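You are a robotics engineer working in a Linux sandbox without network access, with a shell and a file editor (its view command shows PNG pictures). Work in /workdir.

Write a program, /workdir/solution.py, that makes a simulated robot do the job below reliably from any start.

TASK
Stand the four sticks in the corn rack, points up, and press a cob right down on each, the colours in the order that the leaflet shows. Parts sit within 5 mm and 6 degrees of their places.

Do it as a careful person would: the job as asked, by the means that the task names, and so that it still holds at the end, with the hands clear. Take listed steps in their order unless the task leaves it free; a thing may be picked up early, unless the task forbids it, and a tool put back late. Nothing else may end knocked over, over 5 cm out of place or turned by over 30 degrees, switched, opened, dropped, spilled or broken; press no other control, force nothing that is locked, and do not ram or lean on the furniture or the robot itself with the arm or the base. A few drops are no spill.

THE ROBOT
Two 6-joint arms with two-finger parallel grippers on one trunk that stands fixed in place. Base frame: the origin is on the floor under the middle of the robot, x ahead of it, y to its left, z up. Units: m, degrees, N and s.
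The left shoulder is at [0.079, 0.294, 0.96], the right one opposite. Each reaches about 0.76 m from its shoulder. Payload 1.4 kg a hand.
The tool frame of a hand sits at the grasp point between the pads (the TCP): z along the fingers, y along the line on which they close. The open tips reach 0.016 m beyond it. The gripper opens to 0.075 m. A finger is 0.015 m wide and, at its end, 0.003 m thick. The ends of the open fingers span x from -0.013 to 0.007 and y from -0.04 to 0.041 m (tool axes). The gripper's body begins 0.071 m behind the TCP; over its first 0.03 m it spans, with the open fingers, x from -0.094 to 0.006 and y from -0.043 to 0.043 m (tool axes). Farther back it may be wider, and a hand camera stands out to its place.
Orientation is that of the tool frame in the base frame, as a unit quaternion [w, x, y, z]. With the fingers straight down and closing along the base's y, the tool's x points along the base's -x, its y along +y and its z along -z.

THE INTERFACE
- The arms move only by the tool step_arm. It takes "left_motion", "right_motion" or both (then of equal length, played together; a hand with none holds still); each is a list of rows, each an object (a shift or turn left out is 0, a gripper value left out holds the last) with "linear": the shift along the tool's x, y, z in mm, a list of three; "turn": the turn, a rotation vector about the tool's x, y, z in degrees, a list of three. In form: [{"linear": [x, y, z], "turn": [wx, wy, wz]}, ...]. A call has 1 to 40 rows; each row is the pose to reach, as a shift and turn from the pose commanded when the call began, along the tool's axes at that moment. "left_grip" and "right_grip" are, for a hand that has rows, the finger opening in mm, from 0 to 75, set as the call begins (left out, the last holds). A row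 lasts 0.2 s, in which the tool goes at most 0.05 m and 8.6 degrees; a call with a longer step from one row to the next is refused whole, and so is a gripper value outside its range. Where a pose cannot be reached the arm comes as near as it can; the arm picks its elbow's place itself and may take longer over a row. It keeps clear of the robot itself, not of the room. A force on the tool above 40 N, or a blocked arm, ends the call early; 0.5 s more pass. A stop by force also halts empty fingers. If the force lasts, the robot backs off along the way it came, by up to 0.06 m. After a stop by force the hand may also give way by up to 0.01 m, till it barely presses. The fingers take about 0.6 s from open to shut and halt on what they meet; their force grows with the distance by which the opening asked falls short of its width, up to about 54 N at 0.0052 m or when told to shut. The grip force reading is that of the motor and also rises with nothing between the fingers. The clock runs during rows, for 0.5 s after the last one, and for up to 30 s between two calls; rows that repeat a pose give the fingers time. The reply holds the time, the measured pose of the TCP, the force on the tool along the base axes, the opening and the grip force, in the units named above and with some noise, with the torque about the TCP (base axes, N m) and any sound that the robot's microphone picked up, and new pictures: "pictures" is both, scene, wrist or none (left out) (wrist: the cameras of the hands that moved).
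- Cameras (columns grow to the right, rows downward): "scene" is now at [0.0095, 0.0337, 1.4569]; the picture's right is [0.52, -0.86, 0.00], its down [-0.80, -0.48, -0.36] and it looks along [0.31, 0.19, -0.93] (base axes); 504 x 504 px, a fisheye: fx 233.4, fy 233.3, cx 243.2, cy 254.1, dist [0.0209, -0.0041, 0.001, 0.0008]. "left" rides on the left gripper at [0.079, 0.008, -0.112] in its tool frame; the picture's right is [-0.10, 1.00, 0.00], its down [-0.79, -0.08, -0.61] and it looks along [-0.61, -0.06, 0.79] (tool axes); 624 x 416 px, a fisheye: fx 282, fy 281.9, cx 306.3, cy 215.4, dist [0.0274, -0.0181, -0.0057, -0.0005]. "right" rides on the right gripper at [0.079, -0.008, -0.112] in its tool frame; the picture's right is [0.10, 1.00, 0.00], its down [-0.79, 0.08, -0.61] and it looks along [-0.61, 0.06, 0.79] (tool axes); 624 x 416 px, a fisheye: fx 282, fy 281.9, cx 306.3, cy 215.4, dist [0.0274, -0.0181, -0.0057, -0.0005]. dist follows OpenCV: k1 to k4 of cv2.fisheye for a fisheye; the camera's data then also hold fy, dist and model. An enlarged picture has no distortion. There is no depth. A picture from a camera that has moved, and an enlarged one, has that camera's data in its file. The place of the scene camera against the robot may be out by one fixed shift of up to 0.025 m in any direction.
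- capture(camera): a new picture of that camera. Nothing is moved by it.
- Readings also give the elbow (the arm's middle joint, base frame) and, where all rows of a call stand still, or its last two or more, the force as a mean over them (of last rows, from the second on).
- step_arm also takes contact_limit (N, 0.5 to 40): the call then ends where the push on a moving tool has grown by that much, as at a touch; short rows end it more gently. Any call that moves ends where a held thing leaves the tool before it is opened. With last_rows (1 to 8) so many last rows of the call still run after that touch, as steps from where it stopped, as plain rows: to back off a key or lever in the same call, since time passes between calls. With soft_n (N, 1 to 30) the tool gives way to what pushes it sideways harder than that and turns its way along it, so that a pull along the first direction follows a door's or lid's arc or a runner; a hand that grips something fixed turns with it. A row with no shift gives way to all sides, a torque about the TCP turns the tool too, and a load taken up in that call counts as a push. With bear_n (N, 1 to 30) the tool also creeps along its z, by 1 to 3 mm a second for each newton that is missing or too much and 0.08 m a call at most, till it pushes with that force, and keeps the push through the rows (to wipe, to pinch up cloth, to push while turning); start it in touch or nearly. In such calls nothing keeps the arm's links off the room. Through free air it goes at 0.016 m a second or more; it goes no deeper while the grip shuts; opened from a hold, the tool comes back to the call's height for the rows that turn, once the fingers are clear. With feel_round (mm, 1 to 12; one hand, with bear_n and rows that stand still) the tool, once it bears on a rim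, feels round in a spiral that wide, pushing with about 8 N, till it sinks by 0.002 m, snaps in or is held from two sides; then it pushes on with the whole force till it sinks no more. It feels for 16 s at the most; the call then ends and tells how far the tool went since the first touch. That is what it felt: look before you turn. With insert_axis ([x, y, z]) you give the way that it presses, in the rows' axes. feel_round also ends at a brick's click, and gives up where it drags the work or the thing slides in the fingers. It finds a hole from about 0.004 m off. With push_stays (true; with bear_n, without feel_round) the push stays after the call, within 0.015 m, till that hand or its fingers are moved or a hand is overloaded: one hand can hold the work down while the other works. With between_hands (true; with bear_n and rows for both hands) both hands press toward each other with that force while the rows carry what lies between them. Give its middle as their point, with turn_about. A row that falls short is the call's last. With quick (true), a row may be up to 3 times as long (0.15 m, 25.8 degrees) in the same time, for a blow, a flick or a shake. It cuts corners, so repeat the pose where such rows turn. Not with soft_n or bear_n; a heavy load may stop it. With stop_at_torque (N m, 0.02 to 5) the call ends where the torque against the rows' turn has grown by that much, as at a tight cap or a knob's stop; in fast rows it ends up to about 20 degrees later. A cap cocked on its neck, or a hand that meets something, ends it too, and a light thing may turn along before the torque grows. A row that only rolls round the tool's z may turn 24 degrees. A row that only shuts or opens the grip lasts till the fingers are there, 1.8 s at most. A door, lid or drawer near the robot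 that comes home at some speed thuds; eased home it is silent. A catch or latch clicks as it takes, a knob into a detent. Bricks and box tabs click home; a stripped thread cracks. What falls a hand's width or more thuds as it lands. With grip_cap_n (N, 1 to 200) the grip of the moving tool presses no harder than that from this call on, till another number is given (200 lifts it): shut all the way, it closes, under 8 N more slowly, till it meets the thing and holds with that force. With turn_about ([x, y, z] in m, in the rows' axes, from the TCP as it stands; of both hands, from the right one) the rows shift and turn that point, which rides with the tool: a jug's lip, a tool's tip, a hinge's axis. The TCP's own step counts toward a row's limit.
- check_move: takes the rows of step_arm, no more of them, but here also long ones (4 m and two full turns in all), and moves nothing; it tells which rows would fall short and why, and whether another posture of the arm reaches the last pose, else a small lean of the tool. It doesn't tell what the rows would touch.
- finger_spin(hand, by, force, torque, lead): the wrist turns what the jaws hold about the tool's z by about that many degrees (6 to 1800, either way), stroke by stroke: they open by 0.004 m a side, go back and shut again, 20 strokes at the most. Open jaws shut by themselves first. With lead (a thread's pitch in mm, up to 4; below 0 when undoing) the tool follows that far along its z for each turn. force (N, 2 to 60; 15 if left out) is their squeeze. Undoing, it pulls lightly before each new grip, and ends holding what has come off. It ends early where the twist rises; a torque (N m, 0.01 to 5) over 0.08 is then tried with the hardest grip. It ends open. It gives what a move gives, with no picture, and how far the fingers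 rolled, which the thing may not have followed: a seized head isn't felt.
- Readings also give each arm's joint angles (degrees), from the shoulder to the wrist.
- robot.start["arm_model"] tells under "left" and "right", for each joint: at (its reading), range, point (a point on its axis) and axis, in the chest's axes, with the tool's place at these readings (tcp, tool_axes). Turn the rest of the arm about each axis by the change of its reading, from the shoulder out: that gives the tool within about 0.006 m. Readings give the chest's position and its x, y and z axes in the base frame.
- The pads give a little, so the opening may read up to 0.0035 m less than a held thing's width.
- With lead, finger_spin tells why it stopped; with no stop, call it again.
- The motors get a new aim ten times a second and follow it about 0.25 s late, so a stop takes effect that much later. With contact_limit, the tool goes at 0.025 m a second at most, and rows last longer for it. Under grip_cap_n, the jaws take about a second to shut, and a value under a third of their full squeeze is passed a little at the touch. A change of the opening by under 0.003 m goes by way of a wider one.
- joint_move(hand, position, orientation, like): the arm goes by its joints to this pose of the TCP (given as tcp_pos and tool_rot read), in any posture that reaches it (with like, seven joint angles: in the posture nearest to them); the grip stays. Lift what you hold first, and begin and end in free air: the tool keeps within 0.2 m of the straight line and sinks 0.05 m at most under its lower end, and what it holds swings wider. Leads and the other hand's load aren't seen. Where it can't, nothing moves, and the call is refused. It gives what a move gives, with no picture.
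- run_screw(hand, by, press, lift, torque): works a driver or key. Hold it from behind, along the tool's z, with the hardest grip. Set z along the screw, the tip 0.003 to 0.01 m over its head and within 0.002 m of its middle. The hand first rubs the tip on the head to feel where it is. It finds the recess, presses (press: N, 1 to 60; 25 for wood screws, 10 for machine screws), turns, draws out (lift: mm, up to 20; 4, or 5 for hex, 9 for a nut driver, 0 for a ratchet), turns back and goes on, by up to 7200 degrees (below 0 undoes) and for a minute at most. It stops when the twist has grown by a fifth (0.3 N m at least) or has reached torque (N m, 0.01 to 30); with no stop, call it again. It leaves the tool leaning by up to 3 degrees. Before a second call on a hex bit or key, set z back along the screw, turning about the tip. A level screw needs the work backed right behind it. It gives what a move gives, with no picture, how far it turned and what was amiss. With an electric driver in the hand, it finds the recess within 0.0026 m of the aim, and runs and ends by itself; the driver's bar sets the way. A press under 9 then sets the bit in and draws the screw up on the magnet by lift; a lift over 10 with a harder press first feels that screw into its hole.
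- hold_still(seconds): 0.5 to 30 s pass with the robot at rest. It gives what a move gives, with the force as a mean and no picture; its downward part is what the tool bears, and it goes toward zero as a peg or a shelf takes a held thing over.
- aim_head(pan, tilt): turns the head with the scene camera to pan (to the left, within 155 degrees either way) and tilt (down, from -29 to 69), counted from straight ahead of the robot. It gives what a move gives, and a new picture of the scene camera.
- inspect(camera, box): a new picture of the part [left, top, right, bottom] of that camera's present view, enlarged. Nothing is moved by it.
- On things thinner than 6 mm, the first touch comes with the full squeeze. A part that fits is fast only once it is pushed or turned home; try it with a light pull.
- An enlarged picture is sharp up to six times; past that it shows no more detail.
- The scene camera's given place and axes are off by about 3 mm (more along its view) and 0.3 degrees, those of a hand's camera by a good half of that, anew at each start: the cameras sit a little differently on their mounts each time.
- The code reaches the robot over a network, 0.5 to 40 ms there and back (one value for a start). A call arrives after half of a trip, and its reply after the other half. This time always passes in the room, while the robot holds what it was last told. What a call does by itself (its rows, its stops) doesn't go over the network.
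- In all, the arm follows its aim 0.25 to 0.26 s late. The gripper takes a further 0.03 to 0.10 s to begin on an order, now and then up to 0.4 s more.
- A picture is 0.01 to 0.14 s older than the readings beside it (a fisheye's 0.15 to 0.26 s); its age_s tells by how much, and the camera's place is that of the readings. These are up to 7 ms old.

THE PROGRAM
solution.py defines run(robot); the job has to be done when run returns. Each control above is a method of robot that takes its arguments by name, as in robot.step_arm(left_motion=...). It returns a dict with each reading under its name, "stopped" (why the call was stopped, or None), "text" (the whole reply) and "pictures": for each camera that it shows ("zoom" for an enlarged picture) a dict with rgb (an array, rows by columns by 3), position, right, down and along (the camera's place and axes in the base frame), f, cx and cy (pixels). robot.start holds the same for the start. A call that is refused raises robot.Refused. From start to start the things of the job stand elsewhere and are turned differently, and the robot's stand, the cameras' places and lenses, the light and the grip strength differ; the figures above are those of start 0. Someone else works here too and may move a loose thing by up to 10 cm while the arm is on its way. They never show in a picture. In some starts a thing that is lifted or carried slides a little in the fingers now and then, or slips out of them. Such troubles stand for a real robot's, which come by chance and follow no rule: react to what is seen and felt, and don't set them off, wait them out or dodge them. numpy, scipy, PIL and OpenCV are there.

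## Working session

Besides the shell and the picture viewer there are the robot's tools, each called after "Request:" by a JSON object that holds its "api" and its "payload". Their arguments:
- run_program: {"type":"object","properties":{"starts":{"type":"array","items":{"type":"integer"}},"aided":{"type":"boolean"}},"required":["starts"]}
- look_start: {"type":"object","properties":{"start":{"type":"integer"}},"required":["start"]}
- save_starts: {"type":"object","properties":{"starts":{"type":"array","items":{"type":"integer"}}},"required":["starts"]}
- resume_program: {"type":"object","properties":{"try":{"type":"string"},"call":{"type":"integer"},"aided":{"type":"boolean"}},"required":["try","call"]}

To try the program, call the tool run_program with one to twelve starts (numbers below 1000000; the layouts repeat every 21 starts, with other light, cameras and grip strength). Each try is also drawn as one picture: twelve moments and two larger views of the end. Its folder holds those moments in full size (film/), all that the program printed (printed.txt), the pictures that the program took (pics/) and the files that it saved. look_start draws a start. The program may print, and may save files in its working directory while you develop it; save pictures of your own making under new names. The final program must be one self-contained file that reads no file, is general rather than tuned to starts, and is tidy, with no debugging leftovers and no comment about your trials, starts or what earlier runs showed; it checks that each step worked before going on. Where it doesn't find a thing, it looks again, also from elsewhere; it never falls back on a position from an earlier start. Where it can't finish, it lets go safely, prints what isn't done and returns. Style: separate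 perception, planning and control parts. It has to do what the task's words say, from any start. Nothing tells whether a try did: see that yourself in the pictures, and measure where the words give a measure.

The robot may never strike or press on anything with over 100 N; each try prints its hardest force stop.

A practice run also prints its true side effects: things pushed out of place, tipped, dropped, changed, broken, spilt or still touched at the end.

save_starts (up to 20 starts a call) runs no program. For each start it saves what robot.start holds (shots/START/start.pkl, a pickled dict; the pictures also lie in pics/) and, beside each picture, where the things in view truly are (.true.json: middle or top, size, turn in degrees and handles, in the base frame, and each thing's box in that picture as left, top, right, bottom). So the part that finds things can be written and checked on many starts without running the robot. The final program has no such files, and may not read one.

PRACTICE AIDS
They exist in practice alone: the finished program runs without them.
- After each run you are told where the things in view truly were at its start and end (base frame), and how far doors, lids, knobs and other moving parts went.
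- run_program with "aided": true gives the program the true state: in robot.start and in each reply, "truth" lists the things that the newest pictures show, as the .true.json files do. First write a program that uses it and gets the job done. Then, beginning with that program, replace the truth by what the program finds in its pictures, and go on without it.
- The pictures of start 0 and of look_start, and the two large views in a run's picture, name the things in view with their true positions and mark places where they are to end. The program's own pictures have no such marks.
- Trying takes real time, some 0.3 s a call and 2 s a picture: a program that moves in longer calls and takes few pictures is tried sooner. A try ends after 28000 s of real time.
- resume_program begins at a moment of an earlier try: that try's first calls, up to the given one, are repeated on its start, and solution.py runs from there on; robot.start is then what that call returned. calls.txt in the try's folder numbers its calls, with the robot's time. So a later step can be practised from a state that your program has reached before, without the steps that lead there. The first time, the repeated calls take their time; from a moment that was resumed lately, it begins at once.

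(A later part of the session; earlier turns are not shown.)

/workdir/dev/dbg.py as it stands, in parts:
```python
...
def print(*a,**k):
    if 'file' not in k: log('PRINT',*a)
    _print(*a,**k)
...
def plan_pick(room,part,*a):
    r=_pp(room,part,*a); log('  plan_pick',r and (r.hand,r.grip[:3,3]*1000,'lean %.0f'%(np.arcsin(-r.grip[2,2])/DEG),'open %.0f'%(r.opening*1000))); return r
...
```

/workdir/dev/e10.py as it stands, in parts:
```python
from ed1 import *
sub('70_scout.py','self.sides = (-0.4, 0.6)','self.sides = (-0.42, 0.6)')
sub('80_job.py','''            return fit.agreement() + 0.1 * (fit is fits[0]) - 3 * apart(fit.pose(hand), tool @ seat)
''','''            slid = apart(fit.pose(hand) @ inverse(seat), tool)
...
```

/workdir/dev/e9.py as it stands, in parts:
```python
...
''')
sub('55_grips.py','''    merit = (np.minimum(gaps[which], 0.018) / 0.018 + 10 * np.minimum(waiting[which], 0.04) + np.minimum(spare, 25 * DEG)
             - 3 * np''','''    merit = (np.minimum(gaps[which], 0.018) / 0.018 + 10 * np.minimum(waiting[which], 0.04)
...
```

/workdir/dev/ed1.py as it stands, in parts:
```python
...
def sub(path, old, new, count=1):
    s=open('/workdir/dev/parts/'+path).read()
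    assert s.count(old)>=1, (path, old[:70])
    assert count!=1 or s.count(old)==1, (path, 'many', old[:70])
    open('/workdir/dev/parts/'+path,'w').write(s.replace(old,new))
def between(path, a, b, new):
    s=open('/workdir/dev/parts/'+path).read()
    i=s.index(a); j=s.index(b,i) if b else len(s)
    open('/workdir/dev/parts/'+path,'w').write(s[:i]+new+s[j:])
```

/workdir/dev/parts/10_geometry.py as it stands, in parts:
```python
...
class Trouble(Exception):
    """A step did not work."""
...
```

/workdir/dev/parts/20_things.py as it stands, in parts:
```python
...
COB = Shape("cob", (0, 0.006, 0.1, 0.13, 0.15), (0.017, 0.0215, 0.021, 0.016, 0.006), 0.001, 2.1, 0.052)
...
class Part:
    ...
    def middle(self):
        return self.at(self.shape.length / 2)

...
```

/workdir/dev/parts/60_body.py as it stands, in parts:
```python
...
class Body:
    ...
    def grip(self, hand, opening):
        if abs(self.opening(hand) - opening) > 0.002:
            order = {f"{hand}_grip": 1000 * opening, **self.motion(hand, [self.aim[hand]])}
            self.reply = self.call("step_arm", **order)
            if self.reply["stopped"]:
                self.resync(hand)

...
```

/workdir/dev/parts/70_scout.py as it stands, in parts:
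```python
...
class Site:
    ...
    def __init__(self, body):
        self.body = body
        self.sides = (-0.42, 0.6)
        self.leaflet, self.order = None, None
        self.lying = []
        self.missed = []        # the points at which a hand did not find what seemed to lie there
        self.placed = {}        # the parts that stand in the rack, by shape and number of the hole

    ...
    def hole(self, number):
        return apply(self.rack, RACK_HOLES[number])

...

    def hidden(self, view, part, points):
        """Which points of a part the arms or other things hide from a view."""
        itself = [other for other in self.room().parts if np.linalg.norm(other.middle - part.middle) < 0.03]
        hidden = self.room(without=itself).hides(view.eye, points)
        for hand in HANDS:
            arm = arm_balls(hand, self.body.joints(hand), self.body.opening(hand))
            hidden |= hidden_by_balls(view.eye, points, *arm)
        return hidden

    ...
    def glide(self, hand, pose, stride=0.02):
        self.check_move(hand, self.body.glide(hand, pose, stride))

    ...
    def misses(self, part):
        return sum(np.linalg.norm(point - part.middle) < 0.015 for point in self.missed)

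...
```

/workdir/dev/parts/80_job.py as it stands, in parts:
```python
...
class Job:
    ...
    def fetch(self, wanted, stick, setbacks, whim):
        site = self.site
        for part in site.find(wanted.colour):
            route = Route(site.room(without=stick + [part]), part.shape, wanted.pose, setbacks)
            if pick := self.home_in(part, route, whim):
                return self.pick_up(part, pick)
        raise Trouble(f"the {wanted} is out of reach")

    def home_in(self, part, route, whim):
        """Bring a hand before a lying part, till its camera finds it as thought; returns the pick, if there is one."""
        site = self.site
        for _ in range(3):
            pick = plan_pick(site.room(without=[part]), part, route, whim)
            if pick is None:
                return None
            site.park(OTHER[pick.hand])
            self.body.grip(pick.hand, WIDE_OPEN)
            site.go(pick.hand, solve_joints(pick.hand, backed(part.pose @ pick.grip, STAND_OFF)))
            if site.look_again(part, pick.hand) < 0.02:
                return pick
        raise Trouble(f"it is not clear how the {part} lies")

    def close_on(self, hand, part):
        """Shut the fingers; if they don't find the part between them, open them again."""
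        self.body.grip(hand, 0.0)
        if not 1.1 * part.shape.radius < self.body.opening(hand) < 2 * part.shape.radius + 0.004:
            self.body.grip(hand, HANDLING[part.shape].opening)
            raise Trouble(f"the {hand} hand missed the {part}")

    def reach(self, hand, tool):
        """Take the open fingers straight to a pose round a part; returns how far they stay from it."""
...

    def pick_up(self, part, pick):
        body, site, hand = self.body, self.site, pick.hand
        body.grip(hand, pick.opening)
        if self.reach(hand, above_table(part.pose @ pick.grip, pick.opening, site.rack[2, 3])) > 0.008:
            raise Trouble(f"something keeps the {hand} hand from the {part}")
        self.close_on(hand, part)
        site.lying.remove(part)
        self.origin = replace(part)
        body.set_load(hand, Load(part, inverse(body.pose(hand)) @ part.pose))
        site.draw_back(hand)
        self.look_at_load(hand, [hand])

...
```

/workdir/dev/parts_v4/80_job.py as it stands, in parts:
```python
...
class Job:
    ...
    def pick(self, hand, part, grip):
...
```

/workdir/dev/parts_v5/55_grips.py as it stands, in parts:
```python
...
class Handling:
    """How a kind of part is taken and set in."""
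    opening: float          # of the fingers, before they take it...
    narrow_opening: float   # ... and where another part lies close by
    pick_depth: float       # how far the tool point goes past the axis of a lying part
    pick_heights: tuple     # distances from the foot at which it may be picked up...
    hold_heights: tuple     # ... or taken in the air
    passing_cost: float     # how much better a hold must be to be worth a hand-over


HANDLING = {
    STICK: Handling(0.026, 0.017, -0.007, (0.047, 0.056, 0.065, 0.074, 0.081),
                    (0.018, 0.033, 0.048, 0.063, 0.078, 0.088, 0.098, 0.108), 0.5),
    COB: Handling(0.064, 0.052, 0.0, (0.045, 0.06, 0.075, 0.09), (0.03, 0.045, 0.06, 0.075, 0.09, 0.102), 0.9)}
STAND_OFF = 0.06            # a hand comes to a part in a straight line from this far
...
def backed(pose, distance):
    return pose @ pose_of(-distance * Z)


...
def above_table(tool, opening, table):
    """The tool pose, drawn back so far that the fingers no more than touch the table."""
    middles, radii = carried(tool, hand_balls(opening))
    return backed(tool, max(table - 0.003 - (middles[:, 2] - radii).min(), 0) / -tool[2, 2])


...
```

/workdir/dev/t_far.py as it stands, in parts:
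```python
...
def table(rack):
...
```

```bash
cd /workdir/dev; cp -r parts parts_v6; cat > /tmp/p1.py <<'EOF'
from ed1 import *
sub('55_grips.py', '''    narrow_opening: float   # ... and where another part lies close by
''', '''    narrow_opening: float   # ... where another part lies close by...
    least_opening: float    # ... and once they have landed on something
''')
sub('55_grips.py', "Handling(0.026, 0.017, -0.007,", "Handling(0.026, 0.017, 0.013, -0.007,")
sub('55_grips.py', '''    COB: Handling(0.064, 0.052, 0.0, (0.045, 0.06, 0.075, 0.09), (0.03, 0.045, 0.06, 0.075, 0.09, 0.102), 0.9)}''',
'''    COB: Handling(0.064, 0.052, 0.05, 0.0, (0.045, 0.06, 0.075, 0.09), (0.03, 0.045, 0.06, 0.075, 0.09, 0.102), 0.9)}''')
sub('70_scout.py', '''    def hidden(self, view, part, points):''', '''    def room_round(self, part):
        """The room for picking a part up; for one that lies on the rack, the rack's top is the table."""
        room, top = self.room(without=[part]), self.hole(0)[2]
        return replace(room, table=top, boxes=room.boxes[1:]) if part.middle[2] > top else room

    def hidden(self, view, part, points):''')
sub('70_scout.py', "# the points at which a hand did not find what seemed to lie there", "# the points at which a hand did not get what seemed to lie there")
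sub('80_job.py', '''            if pick := self.home_in(part, route, whim):
                return self.pick_up(part, pick)
''', '''            if pick := self.home_in(part, route, whim + 0.4 * site.misses(part)):
                return self.pick_up(part, pick)
''')
sub('80_job.py', "plan_pick(site.room(without=[part]), part, route, whim)", "plan_pick(site.room_round(part), part, route, whim)")
between('80_job.py', "    def pick_up(self, part, pick):", "        site.lying.remove(part)", '''    def reach_down(self, part, pick):
        """Take the fingers round a lying part; where they land on something beside it, try with them closer."""
        body, site, hand = self.body, self.site, pick.hand
        for opening in (pick.opening, HANDLING[part.shape].least_opening):
            tool = above_table(part.pose @ pick.grip, opening, site.room_round(part).table)
            body.grip(hand, opening)
            if self.reach(hand, tool) < 0.008:
                return
            site.glide(hand, backed(tool, STAND_OFF))
        raise Trouble(f"something keeps the {hand} hand from the {part}")

    def pick_up(self, part, pick):
        body, site, hand = self.body, self.site, pick.hand
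        site.missed.append(part.middle)
        self.reach_down(part, pick)
        self.close_on(hand, part)
        site.missed.pop()
''')
EOF
python3 /tmp/p1.py; ./build.sh dbg.py; awk 'length>120' parts/*.py; cat tab.py; ls /workdir/runs | tail -15
```

```text
2855 ../solution.py
import re,glob,sys,numpy as np
for f in sorted(glob.glob('/workdir/runs/%s*/log.txt'%sys.argv[1])):
    rows=[];cur=None
    for l in open(f):
        m=re.search(r'rack \[\s*([-\d.]+)\s+([-\d.]+).*?\] (?:yaw )?([-\d.]+)',l)
        if m: rack=[float(x) for x in m.groups()]
        m=re.search(r'set_in (\w+) (\d) (.*?) \.',l)
        if m:
            n=int(m[2]); a=np.radians(rack[2]); h=np.array(rack[:2])+(-105+70*n)*np.array([np.cos(a),np.sin(a)])
            cur=dict(h=m[1],n=n,p=m[3],st=np.linalg.norm(h-[60,300*(1 if m[1]=='left' else -1)]),seq='',d=[],v=set()); rows.append(cur)
        if cur is None: continue
        m=re.search(r'fit\d+ (\S+) m',l)
        if m: last=m[1]
        m=re.search(r'take_aim.*offset \[(.*?)\].*doubt (\S+) grip \[(.*?)\]',l)
        if m: cur['seq']+='.'; cur['d'].append(float(m[2])); cur['g']=m[3].split()[2]; cur['v'].add(last); cur['off']=m[1]
        m=re.search(r'dip.*\[(.*?)\]',l)
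        if m: dip=m[1]
        if ' enter ' in l: cur['seq']+=('+' if 'True' in l else 'x')+'(%s|%s)'%(','.join(cur['off'].split()[:2]),','.join(dip.split()))
    for r in rows:
        if sys.argv[2] in r['p'] and (len(sys.argv)<4 or 'x' in r['seq'] or r['seq'].count('.')>12): print(f.split('/')[-2][9:],r['h'][0],r['n'],'%.0f'%r['st'],'g',r.get('g'),'d%.1f'%np.median(r['d']),'/'.join(sorted(r['v'])),r['seq'])
034_start135
034_start136
034_start138
038_start130
038_start133
038_start134
038_start137
038_start139
038_start140
038_start141
038_start142
038_start143
038_start144
038_start145
038_start146Traceback (most recent call last):
  File "/tmp/p1.py", line 1, in <module>
    from ed1 import *
ModuleNotFoundError: No module named 'ed1'
```

```bash
cd /workdir/dev; python3 - <<'EOF'
s=open('/tmp/p1.py').read()
s=s.replace("""        site.missed.append(part.middle)
        self.reach_down(part, pick)
        self.close_on(hand, part)
        site.missed.pop()
""","""        try:
            self.reach_down(part, pick)
            self.close_on(hand, part)
        except Trouble:
            site.missed.append(part.middle)
            raise
""")
exec(s)
EOF
./build.sh dbg.py; awk 'length>120' parts/*.py; grep -n "def reach_down" -A32 parts/80_job.py; rm -rf /workdir/runs/03[0-4]*/pics; df -h /workdir | tail -1
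```

```text
2874 ../solution.py
215:    def reach_down(self, part, pick):
216-        """Take the fingers round a lying part; where they land on something beside it, try with them closer."""
217-        body, site, hand = self.body, self.site, pick.hand
218-        for opening in (pick.opening, HANDLING[part.shape].least_opening):
219-            tool = above_table(part.pose @ pick.grip, opening, site.room_round(part).table)
220-            body.grip(hand, opening)
221-            if self.reach(hand, tool) < 0.008:
222-                return
223-            site.glide(hand, backed(tool, STAND_OFF))
224-        raise Trouble(f"something keeps the {hand} hand from the {part}")
225-
226-    def pick_up(self, part, pick):
227-        body, site, hand = self.body, self.site, pick.hand
228-        try:
229-            self.reach_down(part, pick)
230-            self.close_on(hand, part)
231-        except Trouble:
232-            site.missed.append(part.middle)
233-            raise
234-        site.lying.remove(part)
235-        self.origin = replace(part)
236-        body.set_load(hand, Load(part, inverse(body.pose(hand)) @ part.pose))
237-        site.draw_back(hand)
238-        self.look_at_load(hand, [hand])
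239-
240-    def lay_down(self, hand):
241-        body, site, load = self.body, self.site, self.body.load[hand]
242-        tool = plan_lay_down(site.room(hand), hand, load, self.origin)
243-        site.go(hand, solve_joints(hand, shifted(tool, HOVER * Z)))
244-        site.glide(hand, tool, stride=0.008)
245-        site.lying.append(body.held(hand))
246-        body.set_load(hand, None)
247-        body.grip(hand, HANDLING[load.part.shape].opening)
/dev/vda        252G   20G   62G  25% /
```

Request:
{"api": "run_program", "payload": {"starts": [300,301,302,303,304,305,306,307,308,309,310,311]}}

```text
start 300: the program ran to its end; ended at 1213 s after 1035 calls; force stops 0; side effects: none; picture: runs/039_start300/film.png
truly, at the start (base frame, m): corn rack middle [0.7, 0.03, 0.762], turned -90.0 degrees; corn stick middle [0.475, -0.125, 0.759], turned -100.0 degrees; corn stick middle [0.469, -0.158, 0.759], turned -100.0 degrees; corn stick middle [0.463, -0.192, 0.759], turned -100.0 degrees; corn stick middle [0.457, -0.225, 0.759], turned -100.0 degrees; yellow corn cob middle [0.526, 0.08, 0.765], turned -92.0 degrees; purple corn cob middle [0.531, 0.234, 0.765], turned -92.0 degrees; white corn cob middle [0.523, 0.003, 0.765], turned -92.0 degrees; red corn cob middle [0.529, 0.157, 0.765], turned -92.0 degrees; stick rest middle [0.463, -0.175, 0.748], turned -100.0 degrees; cob tray middle [0.527, 0.119, 0.747], turned -92.0 degrees
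truly, at the end (base frame, m): corn rack middle [0.7, 0.03, 0.762], turned -90.0 degrees; corn stick middle [0.698, 0.136, 0.812], turned -46.0 degrees; corn stick middle [0.702, 0.066, 0.812], turned -19.0 degrees; corn stick middle [0.699, -0.004, 0.812], turned -78.0 degrees; corn stick middle [0.702, -0.077, 0.812], turned -91.0 degrees; yellow corn cob middle [0.695, 0.14, 0.912], turned -145.0 degrees; purple corn cob middle [0.706, 0.069, 0.912], turned -82.0 degrees; white corn cob middle [0.695, 0.0, 0.912], turned -76.0 degrees; red corn cob middle [0.704, -0.079, 0.912], turned -89.0 degrees; stick rest middle [0.463, -0.175, 0.748], turned -100.0 degrees
cob 3: the white cob has slipped out of the right hand

start 301: the program ran to its end; ended at 1005 s after 804 calls; force stops 0; side effects: none; picture: runs/039_start301/film.png
truly, at the start (base frame, m): corn rack middle [0.582, 0.124, 0.762], turned -84.0 degrees; corn stick middle [0.408, -0.084, 0.759], turned -72.0 degrees; corn stick middle [0.419, -0.116, 0.759], turned -72.0 degrees; corn stick middle [0.429, -0.149, 0.759], turned -72.0 degrees; corn stick middle [0.439, -0.181, 0.759], turned -72.0 degrees; yellow corn cob middle [0.396, 0.182, 0.765], turned -89.0 degrees; purple corn cob middle [0.394, 0.336, 0.765], turned -89.0 degrees; white corn cob middle [0.397, 0.105, 0.765], turned -89.0 degrees; red corn cob middle [0.395, 0.259, 0.765], turned -89.0 degrees; cob tray middle [0.395, 0.221, 0.747], turned -89.0 degrees; stick rest middle [0.421, -0.133, 0.748], turned -72.0 degrees
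truly, at the end (base frame, m): corn rack middle [0.581, 0.124, 0.762], turned -84.0 degrees; corn stick middle [0.572, 0.23, 0.812], turned -66.0 degrees; corn stick middle [0.58, 0.158, 0.812], turned -55.0 degrees; corn stick middle [0.584, 0.088, 0.812], turned -60.0 degrees; corn stick middle [0.594, 0.02, 0.812], turned -17.0 degrees; yellow corn cob middle [0.575, 0.232, 0.912], turned -91.0 degrees; purple corn cob middle [0.584, 0.155, 0.912], turned -78.0 degrees; white corn cob middle [0.583, 0.084, 0.912], turned -62.0 degrees; red corn cob middle [0.597, 0.021, 0.912], turned -61.0 degrees; stick rest middle [0.421, -0.133, 0.748], turned -72.0 degrees; cob tray middle [0.395, 0.221, 0.747], turned -89.0 degrees

start 302: the program ran to its end; ended at 1001 s after 843 calls; force stops 0; side effects: none; picture: runs/039_start302/film.png
truly, at the start (base frame, m): corn rack middle [0.638, 0.178, 0.762], turned -85.0 degrees; corn stick middle [0.465, -0.06, 0.759], turned -91.0 degrees; corn stick middle [0.464, -0.094, 0.759], turned -91.0 degrees; corn stick middle [0.463, -0.128, 0.759], turned -91.0 degrees; corn stick middle [0.463, -0.162, 0.759], turned -91.0 degrees; yellow corn cob middle [0.446, 0.203, 0.765], turned -91.0 degrees; purple corn cob middle [0.45, 0.357, 0.765], turned -91.0 degrees; white corn cob middle [0.445, 0.126, 0.765], turned -91.0 degrees; red corn cob middle [0.448, 0.28, 0.765], turned -91.0 degrees; stick rest middle [0.461, -0.111, 0.748], turned -91.0 degrees; cob tray middle [0.447, 0.242, 0.747], turned -91.0 degrees
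truly, at the end (base frame, m): corn rack middle [0.638, 0.178, 0.762], turned -85.0 degrees; corn stick middle [0.63, 0.284, 0.812], turned -31.0 degrees; corn stick middle [0.636, 0.214, 0.812], turned -48.0 degrees; corn stick middle [0.64, 0.144, 0.812], turned -12.0 degrees; corn stick middle [0.649, 0.074, 0.812], turned 0.0 degrees; yellow corn cob middle [0.632, 0.288, 0.912], turned -104.0 degrees; purple corn cob middle [0.64, 0.218, 0.912], turned -54.0 degrees; white corn cob middle [0.635, 0.145, 0.912], turned -58.0 degrees; red corn cob middle [0.653, 0.075, 0.912], turned -64.0 degrees; stick rest middle [0.461, -0.111, 0.748], turned -91.0 degrees; cob tray middle [0.447, 0.242, 0.747], turned -91.0 degrees

start 303: the program ran to its end; ended at 1146 s after 993 calls; force stops 0; side effects: none; picture: runs/039_start303/film.png
truly, at the start (base frame, m): corn rack middle [0.743, -0.081, 0.762], turned -89.0 degrees; corn stick middle [0.555, -0.226, 0.759], turned -107.0 degrees; corn stick middle [0.545, -0.258, 0.759], turned -107.0 degrees; corn stick middle [0.534, -0.291, 0.759], turned -107.0 degrees; corn stick middle [0.524, -0.323, 0.759], turned -107.0 degrees; yellow corn cob middle [0.562, -0.005, 0.765], turned -89.0 degrees; purple corn cob middle [0.558, 0.149, 0.765], turned -89.0 degrees; white corn cob middle [0.564, -0.082, 0.765], turned -89.0 degrees; red corn cob middle [0.56, 0.072, 0.765], turned -89.0 degrees; stick rest middle [0.537, -0.274, 0.748], turned -107.0 degrees; cob tray middle [0.561, 0.034, 0.747], turned -89.0 degrees
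truly, at the end (base frame, m): corn rack middle [0.743, -0.081, 0.762], turned -89.0 degrees; corn stick middle [0.74, 0.026, 0.812], turned -1.0 degrees; corn stick middle [0.741, -0.044, 0.812], turned -36.0 degrees; corn stick middle [0.742, -0.115, 0.812], turned -94.0 degrees; corn stick middle [0.744, -0.186, 0.812], turned -70.0 degrees; yellow corn cob middle [0.736, 0.03, 0.912], turned -12.0 degrees; purple corn cob middle [0.737, -0.04, 0.912], turned -159.0 degrees; white corn cob middle [0.738, -0.114, 0.912], turned -84.0 degrees; red corn cob middle [0.742, -0.186, 0.912], turned -172.0 degrees; stick rest middle [0.536, -0.274, 0.748], turned -107.0 degrees

start 304: the program ran to its end; ended at 1107 s after 936 calls; force stops 0; side effects: none; picture: runs/039_start304/film.png
truly, at the start (base frame, m): corn rack middle [0.7, -0.041, 0.762], turned -89.0 degrees; corn stick middle [0.549, -0.209, 0.759], turned -77.0 degrees; corn stick middle [0.557, -0.243, 0.759], turned -77.0 degrees; corn stick middle [0.565, -0.276, 0.759], turned -77.0 degrees; corn stick middle [0.573, -0.309, 0.759], turned -77.0 degrees; yellow corn cob middle [0.525, 0.012, 0.765], turned -88.0 degrees; purple corn cob middle [0.519, 0.166, 0.765], turned -88.0 degrees; white corn cob middle [0.527, -0.065, 0.765], turned -88.0 degrees; red corn cob middle [0.522, 0.089, 0.765], turned -88.0 degrees; cob tray middle [0.523, 0.05, 0.747], turned -88.0 degrees
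truly, at the end (base frame, m): corn rack middle [0.7, -0.041, 0.762], turned -89.0 degrees; corn stick middle [0.697, 0.062, 0.812], turned -19.0 degrees; corn stick middle [0.701, -0.006, 0.812], turned -26.0 degrees; corn stick middle [0.699, -0.078, 0.812], turned -67.0 degrees; corn stick middle [0.701, -0.146, 0.812], turned -100.0 degrees; yellow corn cob middle [0.693, 0.059, 0.912], turned -75.0 degrees; purple corn cob middle [0.705, -0.005, 0.912], turned -83.0 degrees; white corn cob middle [0.696, -0.08, 0.912], turned -66.0 degrees; red corn cob middle [0.699, -0.146, 0.912], turned -143.0 degrees; stick rest middle [0.558, -0.26, 0.748], turned -77.0 degrees

start 305: the program ran to its end; ended at 991 s after 831 calls; force stops 0; side effects: none; picture: runs/039_start305/film.png
truly, at the start (base frame, m): corn rack middle [0.6, 0.13, 0.762], turned -90.0 degrees; corn stick middle [0.463, -0.05, 0.759], turned -93.0 degrees; corn stick middle [0.461, -0.083, 0.759], turned -93.0 degrees; corn stick middle [0.459, -0.117, 0.759], turned -93.0 degrees; corn stick middle [0.457, -0.151, 0.759], turned -93.0 degrees; yellow corn cob middle [0.412, 0.192, 0.765], turned -96.0 degrees; purple corn cob middle [0.428, 0.345, 0.765], turned -96.0 degrees; white corn cob middle [0.404, 0.115, 0.765], turned -96.0 degrees; red corn cob middle [0.42, 0.268, 0.765], turned -96.0 degrees; cob tray middle [0.416, 0.23, 0.747], turned -96.0 degrees; stick rest middle [0.457, -0.1, 0.748], turned -93.0 degrees
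truly, at the end (base frame, m): corn rack middle [0.6, 0.13, 0.762], turned -90.0 degrees; corn stick middle [0.599, 0.236, 0.812], turned -42.0 degrees; corn stick middle [0.602, 0.163, 0.812], turned -49.0 degrees; corn stick middle [0.598, 0.093, 0.812], turned -57.0 degrees; corn stick middle [0.598, 0.023, 0.812], turned -61.0 degrees; yellow corn cob middle [0.595, 0.24, 0.912], turned -95.0 degrees; purple corn cob middle [0.605, 0.16, 0.912], turned -87.0 degrees; white corn cob middle [0.594, 0.09, 0.912], turned -66.0 degrees; red corn cob middle [0.595, 0.02, 0.912], turned -67.0 degrees; cob tray middle [0.416, 0.23, 0.747], turned -96.0 degrees; stick rest middle [0.457, -0.1, 0.748], turned -93.0 degrees

start 306: the program ran to its end; ended at 1091 s after 910 calls; force stops 0; side effects: none; picture: runs/039_start306/film.png
truly, at the start (base frame, m): corn rack middle [0.7, 0.03, 0.762], turned -90.0 degrees; corn stick middle [0.559, -0.146, 0.759], turned -82.0 degrees; corn stick middle [0.564, -0.18, 0.759], turned -82.0 degrees; corn stick middle [0.568, -0.213, 0.759], turned -82.0 degrees; corn stick middle [0.573, -0.247, 0.759], turned -82.0 degrees; yellow corn cob middle [0.519, 0.056, 0.765], turned -83.0 degrees; purple corn cob middle [0.5, 0.209, 0.765], turned -83.0 degrees; white corn cob middle [0.529, -0.02, 0.765], turned -83.0 degrees; red corn cob middle [0.51, 0.133, 0.765], turned -83.0 degrees
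truly, at the end (base frame, m): corn rack middle [0.7, 0.03, 0.762], turned -90.0 degrees; corn stick middle [0.701, 0.136, 0.812], turned -40.0 degrees; corn stick middle [0.701, 0.066, 0.812], turned -6.0 degrees; corn stick middle [0.698, -0.004, 0.812], turned -18.0 degrees; corn stick middle [0.701, -0.074, 0.812], turned -59.0 degrees; yellow corn cob middle [0.705, 0.14, 0.912], turned -115.0 degrees; purple corn cob middle [0.705, 0.07, 0.912], turned -85.0 degrees; white corn cob middle [0.694, -0.001, 0.912], turned -79.0 degrees; red corn cob middle [0.704, -0.072, 0.912], turned -85.0 degrees; stick rest middle [0.563, -0.197, 0.748], turned -82.0 degrees

start 307: the program ran to its end; ended at 994 s after 813 calls; force stops 0; side effects: none; picture: runs/039_start307/film.png
truly, at the start (base frame, m): corn rack middle [0.7, 0.13, 0.762], turned -90.0 degrees; corn stick middle [0.537, -0.104, 0.759], turned -69.0 degrees; corn stick middle [0.549, -0.136, 0.759], turned -69.0 degrees; corn stick middle [0.561, -0.168, 0.759], turned -69.0 degrees; corn stick middle [0.573, -0.2, 0.759], turned -69.0 degrees; yellow corn cob middle [0.516, 0.166, 0.765], turned -94.0 degrees; purple corn cob middle [0.527, 0.32, 0.765], turned -94.0 degrees; white corn cob middle [0.511, 0.09, 0.765], turned -94.0 degrees; red corn cob middle [0.522, 0.243, 0.765], turned -94.0 degrees; cob tray middle [0.519, 0.205, 0.747], turned -94.0 degrees; stick rest middle [0.552, -0.153, 0.748], turned -69.0 degrees
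truly, at the end (base frame, m): corn rack middle [0.7, 0.13, 0.762], turned -90.0 degrees; corn stick middle [0.702, 0.236, 0.812], turned -52.0 degrees; corn stick middle [0.702, 0.166, 0.812], turned -54.0 degrees; corn stick middle [0.699, 0.093, 0.812], turned -36.0 degrees; corn stick middle [0.699, 0.024, 0.812], turned -3.0 degrees; yellow corn cob middle [0.706, 0.239, 0.912], turned -113.0 degrees; purple corn cob middle [0.706, 0.169, 0.912], turned -65.0 degrees; white corn cob middle [0.695, 0.089, 0.912], turned -67.0 degrees; red corn cob middle [0.695, 0.024, 0.912], turned -84.0 degrees; stick rest middle [0.552, -0.153, 0.748], turned -69.0 degrees; cob tray middle [0.519, 0.205, 0.747], turned -94.0 degrees

start 308: the program ran to its end; ended at 900 s after 764 calls; force stops 0; side effects: none; picture: runs/039_start308/film.png
truly, at the start (base frame, m): corn rack middle [0.591, 0.176, 0.762], turned -90.0 degrees; corn stick middle [0.463, -0.019, 0.759], turned -79.0 degrees; corn stick middle [0.47, -0.052, 0.759], turned -79.0 degrees; corn stick middle [0.476, -0.085, 0.759], turned -79.0 degrees; corn stick middle [0.482, -0.119, 0.759], turned -79.0 degrees; yellow corn cob middle [0.404, 0.178, 0.765], turned -89.0 degrees; purple corn cob middle [0.401, 0.332, 0.765], turned -89.0 degrees; white corn cob middle [0.406, 0.101, 0.765], turned -89.0 degrees; red corn cob middle [0.403, 0.255, 0.765], turned -89.0 degrees; stick rest middle [0.47, -0.069, 0.748], turned -79.0 degrees; cob tray middle [0.404, 0.216, 0.747], turned -89.0 degrees
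truly, at the end (base frame, m): corn rack middle [0.591, 0.176, 0.762], turned -90.0 degrees; corn stick middle [0.589, 0.283, 0.812], turned 0.0 degrees; corn stick middle [0.592, 0.213, 0.812], turned -36.0 degrees; corn stick middle [0.593, 0.142, 0.812], turned -55.0 degrees; corn stick middle [0.594, 0.072, 0.812], turned -55.0 degrees; yellow corn cob middle [0.585, 0.286, 0.912], turned -92.0 degrees; purple corn cob middle [0.595, 0.217, 0.912], turned -57.0 degrees; white corn cob middle [0.597, 0.145, 0.912], turned -63.0 degrees; red corn cob middle [0.597, 0.075, 0.912], turned 45.0 degrees; cob tray middle [0.404, 0.216, 0.747], turned -89.0 degrees; stick rest middle [0.47, -0.069, 0.748], turned -79.0 degrees

start 309: the program ran to its end; ended at 1069 s after 858 calls; force stops 0; side effects: none; picture: runs/039_start309/film.png
truly, at the start (base frame, m): corn rack middle [0.599, 0.12, 0.762], turned -90.0 degrees; corn stick middle [0.52, -0.068, 0.759], turned -90.0 degrees; corn stick middle [0.52, -0.102, 0.759], turned -90.0 degrees; corn stick middle [0.52, -0.136, 0.759], turned -90.0 degrees; corn stick middle [0.52, -0.17, 0.759], turned -90.0 degrees; yellow corn cob middle [0.408, 0.189, 0.765], turned -96.0 degrees; purple corn cob middle [0.423, 0.343, 0.765], turned -96.0 degrees; white corn cob middle [0.4, 0.113, 0.765], turned -96.0 degrees; red corn cob middle [0.416, 0.266, 0.765], turned -96.0 degrees; cob tray middle [0.412, 0.228, 0.747], turned -96.0 degrees; stick rest middle [0.517, -0.119, 0.748], turned -90.0 degrees
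truly, at the end (base frame, m): corn rack middle [0.598, 0.12, 0.762], turned -90.0 degrees; corn stick middle [0.6, 0.227, 0.812], turned -53.0 degrees; corn stick middle [0.6, 0.153, 0.812], turned 0.0 degrees; corn stick middle [0.596, 0.084, 0.812], turned -55.0 degrees; corn stick middle [0.599, 0.016, 0.812], turned -74.0 degrees; yellow corn cob middle [0.604, 0.23, 0.912], turned -103.0 degrees; purple corn cob middle [0.603, 0.149, 0.912], turned -103.0 degrees; white corn cob middle [0.592, 0.08, 0.912], turned -55.0 degrees; red corn cob middle [0.603, 0.017, 0.912], turned -60.0 degrees; cob tray middle [0.412, 0.228, 0.747], turned -96.0 degrees; stick rest middle [0.517, -0.119, 0.748], turned -90.0 degrees
cob 2: the purple cob has slipped out of the left hand

start 310: the program ran to its end; ended at 1060 s after 807 calls; force stops 0; side effects: none; picture: runs/039_start310/film.png
truly, at the start (base frame, m): corn rack middle [0.638, 0.124, 0.762], turned -92.0 degrees; corn stick middle [0.498, -0.028, 0.759], turned -124.0 degrees; corn stick middle [0.479, -0.057, 0.759], turned -124.0 degrees; corn stick middle [0.46, -0.085, 0.759], turned -124.0 degrees; corn stick middle [0.441, -0.113, 0.759], turned -124.0 degrees; yellow corn cob middle [0.464, 0.185, 0.765], turned -90.0 degrees; purple corn cob middle [0.463, 0.339, 0.765], turned -90.0 degrees; white corn cob middle [0.465, 0.108, 0.765], turned -90.0 degrees; red corn cob middle [0.463, 0.262, 0.765], turned -90.0 degrees; cob tray middle [0.464, 0.224, 0.747], turned -90.0 degrees; stick rest middle [0.467, -0.069, 0.748], turned -124.0 degrees
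truly, at the end (base frame, m): corn rack middle [0.638, 0.124, 0.762], turned -92.0 degrees; corn stick middle [0.643, 0.228, 0.812], turned 159.0 degrees; corn stick middle [0.641, 0.161, 0.812], turned -136.0 degrees; corn stick middle [0.639, 0.09, 0.812], turned -143.0 degrees; corn stick middle [0.634, 0.02, 0.812], turned -110.0 degrees; yellow corn cob middle [0.647, 0.226, 0.912], turned -86.0 degrees; purple corn cob middle [0.644, 0.164, 0.912], turned -84.0 degrees; white corn cob middle [0.642, 0.093, 0.912], turned -86.0 degrees; red corn cob middle [0.632, 0.022, 0.912], turned -61.0 degrees; cob tray middle [0.464, 0.224, 0.747], turned -90.0 degrees; stick rest middle [0.467, -0.069, 0.748], turned -124.0 degrees

start 311: the program ran to its end; ended at 1055 s after 892 calls; force stops 0; side effects: none; picture: runs/039_start311/film.png
truly, at the start (base frame, m): corn rack middle [0.7, 0.03, 0.762], turned -90.0 degrees; corn stick middle [0.548, -0.166, 0.759], turned -91.0 degrees; corn stick middle [0.547, -0.199, 0.759], turned -91.0 degrees; corn stick middle [0.546, -0.233, 0.759], turned -91.0 degrees; corn stick middle [0.546, -0.267, 0.759], turned -91.0 degrees; yellow corn cob middle [0.518, 0.083, 0.765], turned -86.0 degrees; purple corn cob middle [0.508, 0.236, 0.765], turned -86.0 degrees; white corn cob middle [0.523, 0.006, 0.765], turned -86.0 degrees; red corn cob middle [0.513, 0.159, 0.765], turned -86.0 degrees; cob tray middle [0.515, 0.121, 0.747], turned -86.0 degrees; stick rest middle [0.544, -0.216, 0.748], turned -91.0 degrees
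truly, at the end (base frame, m): corn rack middle [0.7, 0.03, 0.762], turned -90.0 degrees; corn stick middle [0.699, 0.137, 0.812], turned -70.0 degrees; corn stick middle [0.702, 0.063, 0.812], turned -16.0 degrees; corn stick middle [0.702, -0.007, 0.812], turned -20.0 degrees; corn stick middle [0.7, -0.075, 0.812], turned -73.0 degrees; yellow corn cob middle [0.695, 0.14, 0.912], turned -103.0 degrees; purple corn cob middle [0.706, 0.06, 0.912], turned -88.0 degrees; white corn cob middle [0.706, -0.01, 0.912], turned -77.0 degrees; red corn cob middle [0.7, -0.075, 0.912], turned -90.0 degrees; stick rest middle [0.544, -0.216, 0.748], turned -91.0 degrees
```

```bash
cd /workdir/runs/039_start311; ls; ls film; cat printed.txt; ls /workdir/start0/pics; cat /workdir/start0/pics/000_scene.json | head -c 1500
```

```text
calls.txt
film
film.png
fit001.jpg
fit002.jpg
fit003.jpg
fit004.jpg
fit005.jpg
fit006.jpg
fit007.jpg
fit008.jpg
fit009.jpg
fit010.jpg
fit011.jpg
fit012.jpg
fit013.jpg
fit014.jpg
fit015.jpg
fit016.jpg
fit017.jpg
fit018.jpg
fit019.jpg
fit020.jpg
fit021.jpg
fit022.jpg
fit023.jpg
fit024.jpg
fit025.jpg
fit026.jpg
fit027.jpg
fit028.jpg
fit029.jpg
fit030.jpg
fit031.jpg
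fit032.jpg
fit033.jpg
fit034.jpg
fit035.jpg
fit036.jpg
fit037.jpg
fit038.jpg
fit039.jpg
fit040.jpg
fit041.jpg
fit042.jpg
fit043.jpg
fit044.jpg
fit045.jpg
fit046.jpg
fit047.jpg
fit048.jpg
fit049.jpg
fit050.jpg
fit051.jpg
fit052.jpg
fit053.jpg
fit054.jpg
fit055.jpg
fit056.jpg
fit057.jpg
fit058.jpg
fit059.jpg
fit060.jpg
fit061.jpg
fit062.jpg
fit063.jpg
log.txt
pics
printed.txt
solution.py
state_cob0_575.pkl
state_cob1_646.pkl
state_cob2_715.pkl
state_cob3_810.pkl
state_stick0_94.pkl
state_stick1_193.pkl
state_stick2_313.pkl
state_stick3_442.pkl
00_0s.png
01_30s.png
02_76s.png
03_114s.png
04_164s.png
05_238s.png
06_376s.png
07_519s.png
08_646s.png
09_757s.png
10_934s.png
11_1055s.png
000_left.json
000_left.png
000_right.json
000_right.png
000_scene.json
000_scene.png
{"position": [0.0095, 0.0337, 1.4569], "right": [0.5184, -0.8551, 0.0], "down": [-0.797, -0.4832, -0.3624], "along": [0.3099, 0.1878, -0.932], "f": 233.4, "cx": 243.2, "cy": 254.1, "fy": 233.3, "dist": [0.0209, -0.0041, 0.001, 0.0008], "model": "fisheye", "age_s": 0.172}
```

View /workdir/runs/039_start311/film.png

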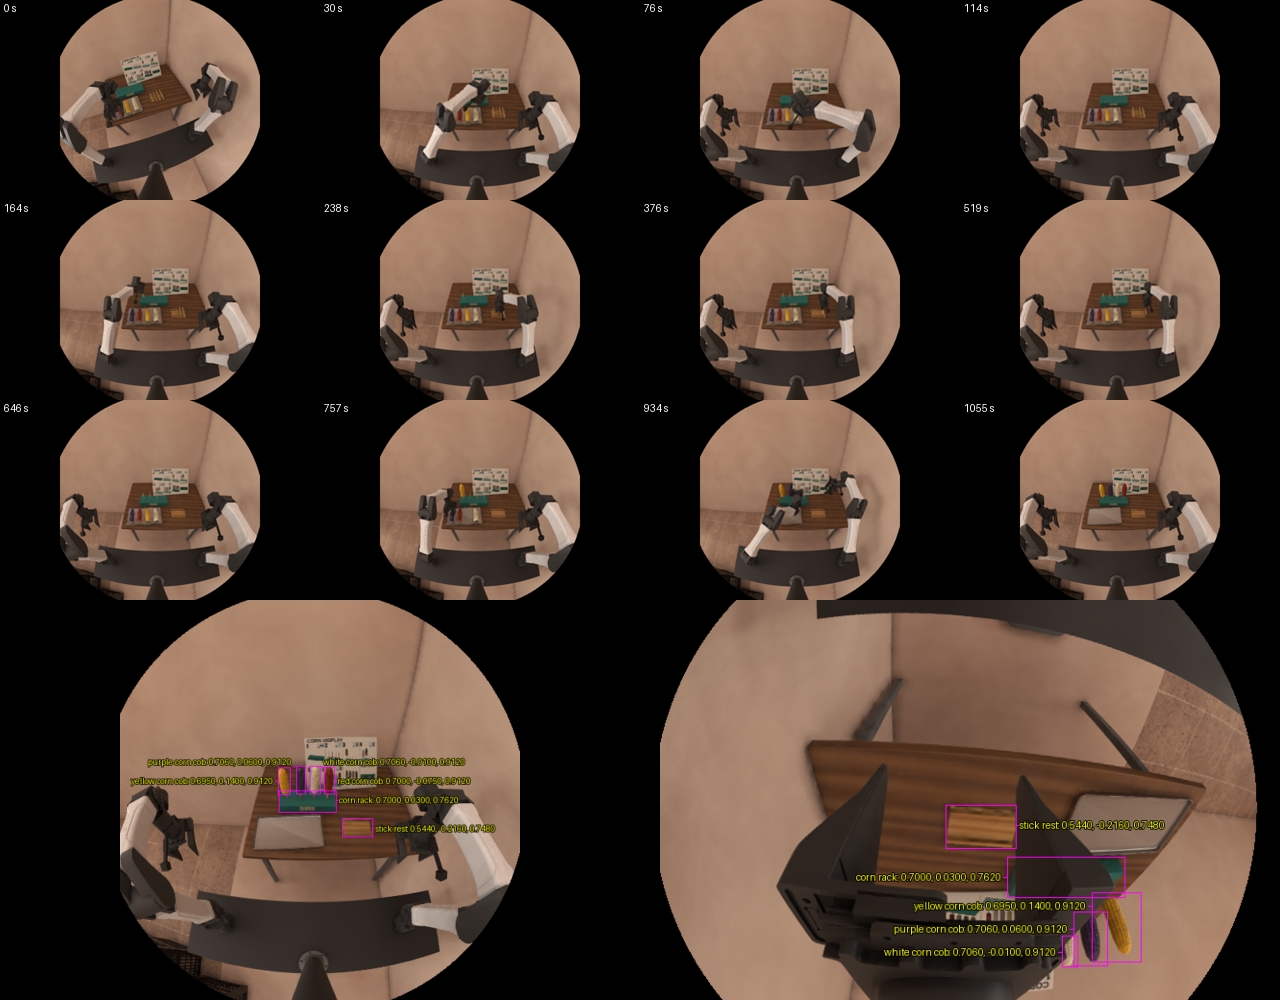

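```bash
cd /workdir/runs; for s in 300 304 306 311; do grep take_stock 039_start$s/log.txt | tail -5 | cut -c1-220; echo; done; tail -42 039_start311/log.txt | cut -c1-230; python3 - <<'EOF'
import json,glob
f=glob.glob('/workdir/shots/200/pics/*scene*.true.json')[0]
print(open(f).read()[:1200])
EOF
```

```text
757 863s   take_stock . -> rack [695.8  17.8] 268.8 stick1 [0.  0.3 0.1] stick2 [ 0.  -0.1 -0. ] stick3 [-0.2 -0.5 -0.1] cob0 [-1.4  2.3  0.4]
833 969s   take_stock . -> rack [695.8  17.8] 268.8 stick2 [-0.  -0.1 -0.1] stick3 [-0.2 -0.5 -0. ] cob0 [-3.7  3.9  0.2] cob1 [6.3 1.  1. ]
871 1007s   take_stock . -> rack [695.8  17.8] 268.8 stick2 [0.1 0.  0. ] stick3 [-0.1 -0.4  0. ] cob0 [-3.9  4.2  0.3] cob1 [6.6 1.3 1. ]
958 1120s   take_stock . -> rack [695.8  17.8] 268.8 stick3 [-0.2 -0.4 -0.1] cob0 [-3.9  6.   0.1] cob1 [6.7 3.6 0.9] cob2 [-1.6  0.7 -0.6]
1028 1208s   take_stock . -> rack [695.8  17.8] 268.8 cob0 [-3.8  5.9  0.1] cob1 [6.7 4.3 0.9] cob2 [-2.5  5.2 -0.8] cob3 [ 4.8 -4.3  0.3]

615 708s   take_stock . -> rack [701.  -30.2] -88.3 stick0 [-0.1 -0.1 -0.1] stick1 [0.  0.3 0.1] stick2 [-0.1 -0.3 -0. ] stick3 [ 0.3 -0.3  0.2]
678 796s   take_stock . -> rack [701.  -30.2] -88.3 stick1 [0.2 0.2 0.1] stick2 [-0.  -0.3  0. ] stick3 [ 0.3 -0.3  0.2] cob0 [-2.6  0.8 -0. ]
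746 882s   take_stock . -> rack [701.  -30.2] -88.3 stick2 [-0.1 -0.3 -0. ] stick3 [ 0.3 -0.3  0.2] cob0 [-4.2 -4.4  0.2] cob1 [5.9 0.8 0.6]
821 982s   take_stock . -> rack [701.  -30.2] -88.3 stick3 [ 0.3 -0.3  0.1] cob0 [-4.5 -4.4  0.3] cob1 [6.1 1.1 0.7] cob2 [-2.7 -2.1 -0.4]
929 1102s   take_stock . -> rack [701.  -30.2] -88.3 cob0 [-4.7 -4.3  0.3] cob1 [6.2 1.7 0.6] cob2 [-2.8 -3.7 -0.4] cob3 [-0.9  0.1 -0.4]

581 665s   take_stock . -> rack [685.9  40.5] 270.4 stick0 [0.  0.5 0.1] stick1 [-0.1  0.7 -0.1] stick2 [-0.1  0.3 -0. ] stick3 [ 0.3 -0.1  0.2]
648 763s   take_stock . -> rack [685.9  40.5] 270.4 stick1 [-0.1  0.7 -0. ] stick2 [-0.1  0.3 -0.1] stick3 [ 0.3 -0.1  0.2] cob0 [-0.1  1.7  0.7]
725 862s   take_stock . -> rack [685.9  40.5] 270.4 stick2 [-0.1  0.3 -0. ] stick3 [ 0.3 -0.1  0.2] cob0 [4.1 3.  1.4] cob1 [1.6 2.8 0.7]
799 956s   take_stock . -> rack [685.9  40.5] 270.4 stick3 [ 0.2 -0.1  0.1] cob0 [3.7 5.4 1.3] cob1 [5.7 5.2 1. ] cob2 [-3.7  1.6 -0.6]
903 1087s   take_stock . -> rack [685.9  40.5] 270.4 cob0 [4.3 6.4 1.2] cob1 [5.6 5.5 1. ] cob2 [-3.8  4.5 -0.5] cob3 [5.  3.  0.3]

575 638s   take_stock . -> rack [698.1  35. ] -89.7 stick0 [-0.2  0.6 -0.1] stick1 [-0.2  0.7 -0.1] stick2 [ 0.2 -0.2  0.1] stick3 [-0.   0.3 -0.2]
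646 735s   take_stock . -> rack [698.1  35. ] -89.7 stick1 [-0.2  0.6 -0.1] stick2 [ 0.1 -0.2  0.1] stick3 [-0.   0.2 -0.2] cob0 [-4.   3.5  0.2]
715 828s   take_stock . -> rack [698.1  35. ] -89.7 stick2 [ 0.1 -0.2  0. ] stick3 [-0.   0.2 -0.1] cob0 [-3.7  4.9  0.4] cob1 [ 6.2 -0.8  1. ]
810 950s   take_stock . -> rack [698.1  35. ] -89.7 stick3 [ 0.1  0.2 -0.1] cob0 [-3.7  6.7  0.5] cob1 [ 6.6 -4.7  0.8] cob2 [ 5.  -4.5  0.3]
882 1049s   take_stock . -> rack [698.1  35. ] -89.7 cob0 [-4.   6.7  0.7] cob1 [ 6.7 -4.7  0.9] cob2 [ 5.9 -4.8  0.3] cob3 [ 1.3  0.5 -0.1]

776 902s   approach left [-0.1  2.   0. ] [-0.3  0.3 -0.8]
781 904s     fit057 lrs m3.48 stick 0.94/49 0.98/163 0.00/0 [ 0.1 -0.   0.3 -0.   0. ] white cob 0.92/193 0.97/212 0.96/95 [ 2.5 -0.2  0.4 -0.4 -3.3] views [-1.9 -2.3 -2.2] [0.5 0.6 0.4] [-0.6  1.5  0.4]
781 904s   take_aim left 2 . . False -> offset [ 5.2 -0.8  9.9] tilt 3.3 doubt 0.65 grip [-2.7  0.5 72.8] 
785 916s   approach left [ 0.7 -1.5  0.7] [-0.4 -0.2  0.1]
790 919s     fit058 lrs m3.45 stick 0.97/87 0.98/163 0.00/0 [ 0.1 -0.   0.3 -0.  -0. ] white cob 0.94/192 0.97/212 0.99/92 [ 0.4  0.2 -0.1  0.1 -0.1] views [-1.  -2.6 -1.9] [0.5 0.5 0.7] [-0.4  1.5  0.4]
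790 919s   take_aim left 2 . . False -> offset [1.1 1.3 6.3] tilt 0.3 doubt 0.65 grip [-3.   0.4 72.9] 
792 925s   dip left . . -> [ 1.2  1.2 -1.9]
794 927s   feed left [  0.  -0. -12.] short [ 0.1 -0.6 -0.9] F [-4.4  2.5  0.9] [  0.7   2.  -13. ]
794 927s   enter left . -> True
796 929s   feed left [ -1.3  -1.3 -27. ] short [-0.6 -0.3 -0.1] F [-4.2  4.4  1.3] 
798 929s   STOPPED: stopped in row 16 (left hand): the arm was blocked; the commanded pose is now the measured one
798 929s   SOUND: ['heard: snap']
800 934s   push left . . -> [694.1  -0.7 908.5]
800 934s   press left -> True
810 950s   take_stock . -> rack [698.1  35. ] -89.7 stick3 [ 0.1  0.2 -0.1] cob0 [-3.7  6.7  0.5] cob1 [ 6.6 -4.7  0.8] cob2 [ 5.  -4.5  0.3]
810 950s supply cob 3 real 2240s
814 955s   find red -> [[511, 163, 762]]
814 955s   plan_pick ('left', array([ 0.,  0., 75.]), 'lean -6', 'open 64')
821 962s     fit059 ls m1.57 red cob 1.00/240 0.99/213 [-2.8 -0.3 -2.   0.  -0.1] views [-0.2  0.1  0.5] [-0.1  0.1 -0. ]
821 962s     fit060 ls m1.09 red cob 0.79/240 0.62/173 [ 18.8  -0.6   3.8  -0.1 -11.7] views [ 0.3 -1.6 -0.3] [-0.2 -0.6  0.1]
821 962s   look_again red cob left -> 4.2 at [509.6 163.2 765.8] rise -0
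821 962s pick_up red cob .
828 973s   approach left [ 1.  -0.2  3.4] [0.2 0.1 0. ]
830 975s   reach left . -> [1.  0.9 0.5] F [0.1 0.1 0.7]
831 976s   close_on left red cob -> 0.0433
837 979s     fit061 l m0.74 red cob 0.99/199 [ 1.   1.1 -0.   0.5 -0. ] views
837 979s set_in left 3 red cob .
849 998s     fit062 lrs m3.42 stick 1.00/35 0.99/163 0.00/0 [ 0.1 -0.   0.   0.  -0.1] red cob 0.98/197 0.96/203 0.93/82 [-0.2  0.8 -0.7  0.5  0.1] views [-2.2 -1.2 -1.2] [0.8 1.5 3. ] [-0.1  0.4  0.1]
849 998s   take_aim left 3 . . False -> offset [ 2.2  0.4 16.5] tilt 0.3 doubt 0.68 grip [-0.2 -0.2 75. ] 
857 1015s   approach left [-1.7 -2.4  2.2] [-0.8 -0.7  0.9] [ 0.3 -0.7  3.2] [ 1.3 -1.   4.9]
862 1018s     fit063 lrs m3.45 stick 1.00/63 0.94/163 0.00/0 [ 0.1 -0.1  0.  -0.  -0.1] red cob 0.98/199 0.95/204 0.95/83 [-0.4  0.9 -0.1  0.6  0.2] views [-1.7 -1.5 -1. ] [0.9 1.4 2.7] [-0.2  0.2  0.1]
862 1018s   take_aim left 3 . . False -> offset [-0.9  1.2  1.5] tilt 0.6 doubt 0.63 grip [-0.1 -0.1 75.1] 
864 1024s   dip left . . -> [-0.3  1.3  1. ]
866 1026s   feed left [  0.  -0. -12.] short [ 0.2  0.1 -0.7] F [-1.   1.3  0.3] [ -0.9   1.5 -10.3]
866 1026s   enter left . -> True
868 1028s   feed left [  0.2  -0.8 -29.7] short [ 0.3 -0.9 -1.9] F [-2.5  3.1  0.8] 
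870 1028s   STOPPED: stopped in row 16 (left hand): the arm was blocked; the commanded pose is now the measured one
870 1028s   SOUND: ['heard: snap']
872 1033s   push left . . -> [697.2 -69.5 911.1]
872 1033s   press left -> True
882 1049s   take_stock . -> rack [698.1  35. ] -89.7 cob0 [-4.   6.7  0.7] cob1 [ 6.7 -4.7  0.9] cob2 [ 5.9 -4.8  0.3] cob3 [ 1.3  0.5 -0.1]
892 1055s end, real 2463s
{"time_s": 0.0, "things": [{"name": "corn rack", "centre": [0.6, 0.13, 0.762], "size": [0.29, 0.11, 0.045], "yaw": -90.0, "tilt": 0, "foot_top_z": [0.74, 0.785], "box": [190, 250, 266, 283]}, {"name": "corn stick", "centre": [0.463, -0.049, 0.759], "size": [0.007, 0.007, 0.13], "yaw": -93.0, "tilt": 90, "foot_top_z": [0.756, 0.763]}, {"name": "corn stick", "centre": [0.461, -0.083, 0.759], "size": [0.007, 0.007, 0.13], "yaw": -93.0, "tilt": 90, "foot_top_z": [0.756, 0.763]}, {"name": "corn stick", "centre": [0.459, -0.117, 0.759], "size": [0.007, 0.007, 0.13], "yaw": -93.0, "tilt": 90, "foot_top_z": [0.756, 0.763]}, {"name": "corn stick", "centre": [0.457, -0.151, 0.759], "size": [0.007, 0.007, 0.13], "yaw": -93.0, "tilt": 90, "foot_top_z": [0.756, 0.763]}, {"name": "yellow corn cob", "centre": [0.412, 0.192, 0.765], "size": [0.044, 0.043, 0.15], "yaw": -96.0, "tilt": 90, "foot_top_z": [0.744, 0.787], "box": [191, 288, 212, 329]}, {"name": "purple corn cob", "centre": [0.427, 0.345, 0.765], "size": [0.044, 0.043, 0.15], "yaw": -96.0, "tilt": 90, "foot_top_z": [0.744, 0.787], "box": [150, 279, 175, 319]}, {"name": "white corn cob", "centre": [0.404, 0.115, 0.765], "size": [0.044, 0.
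```

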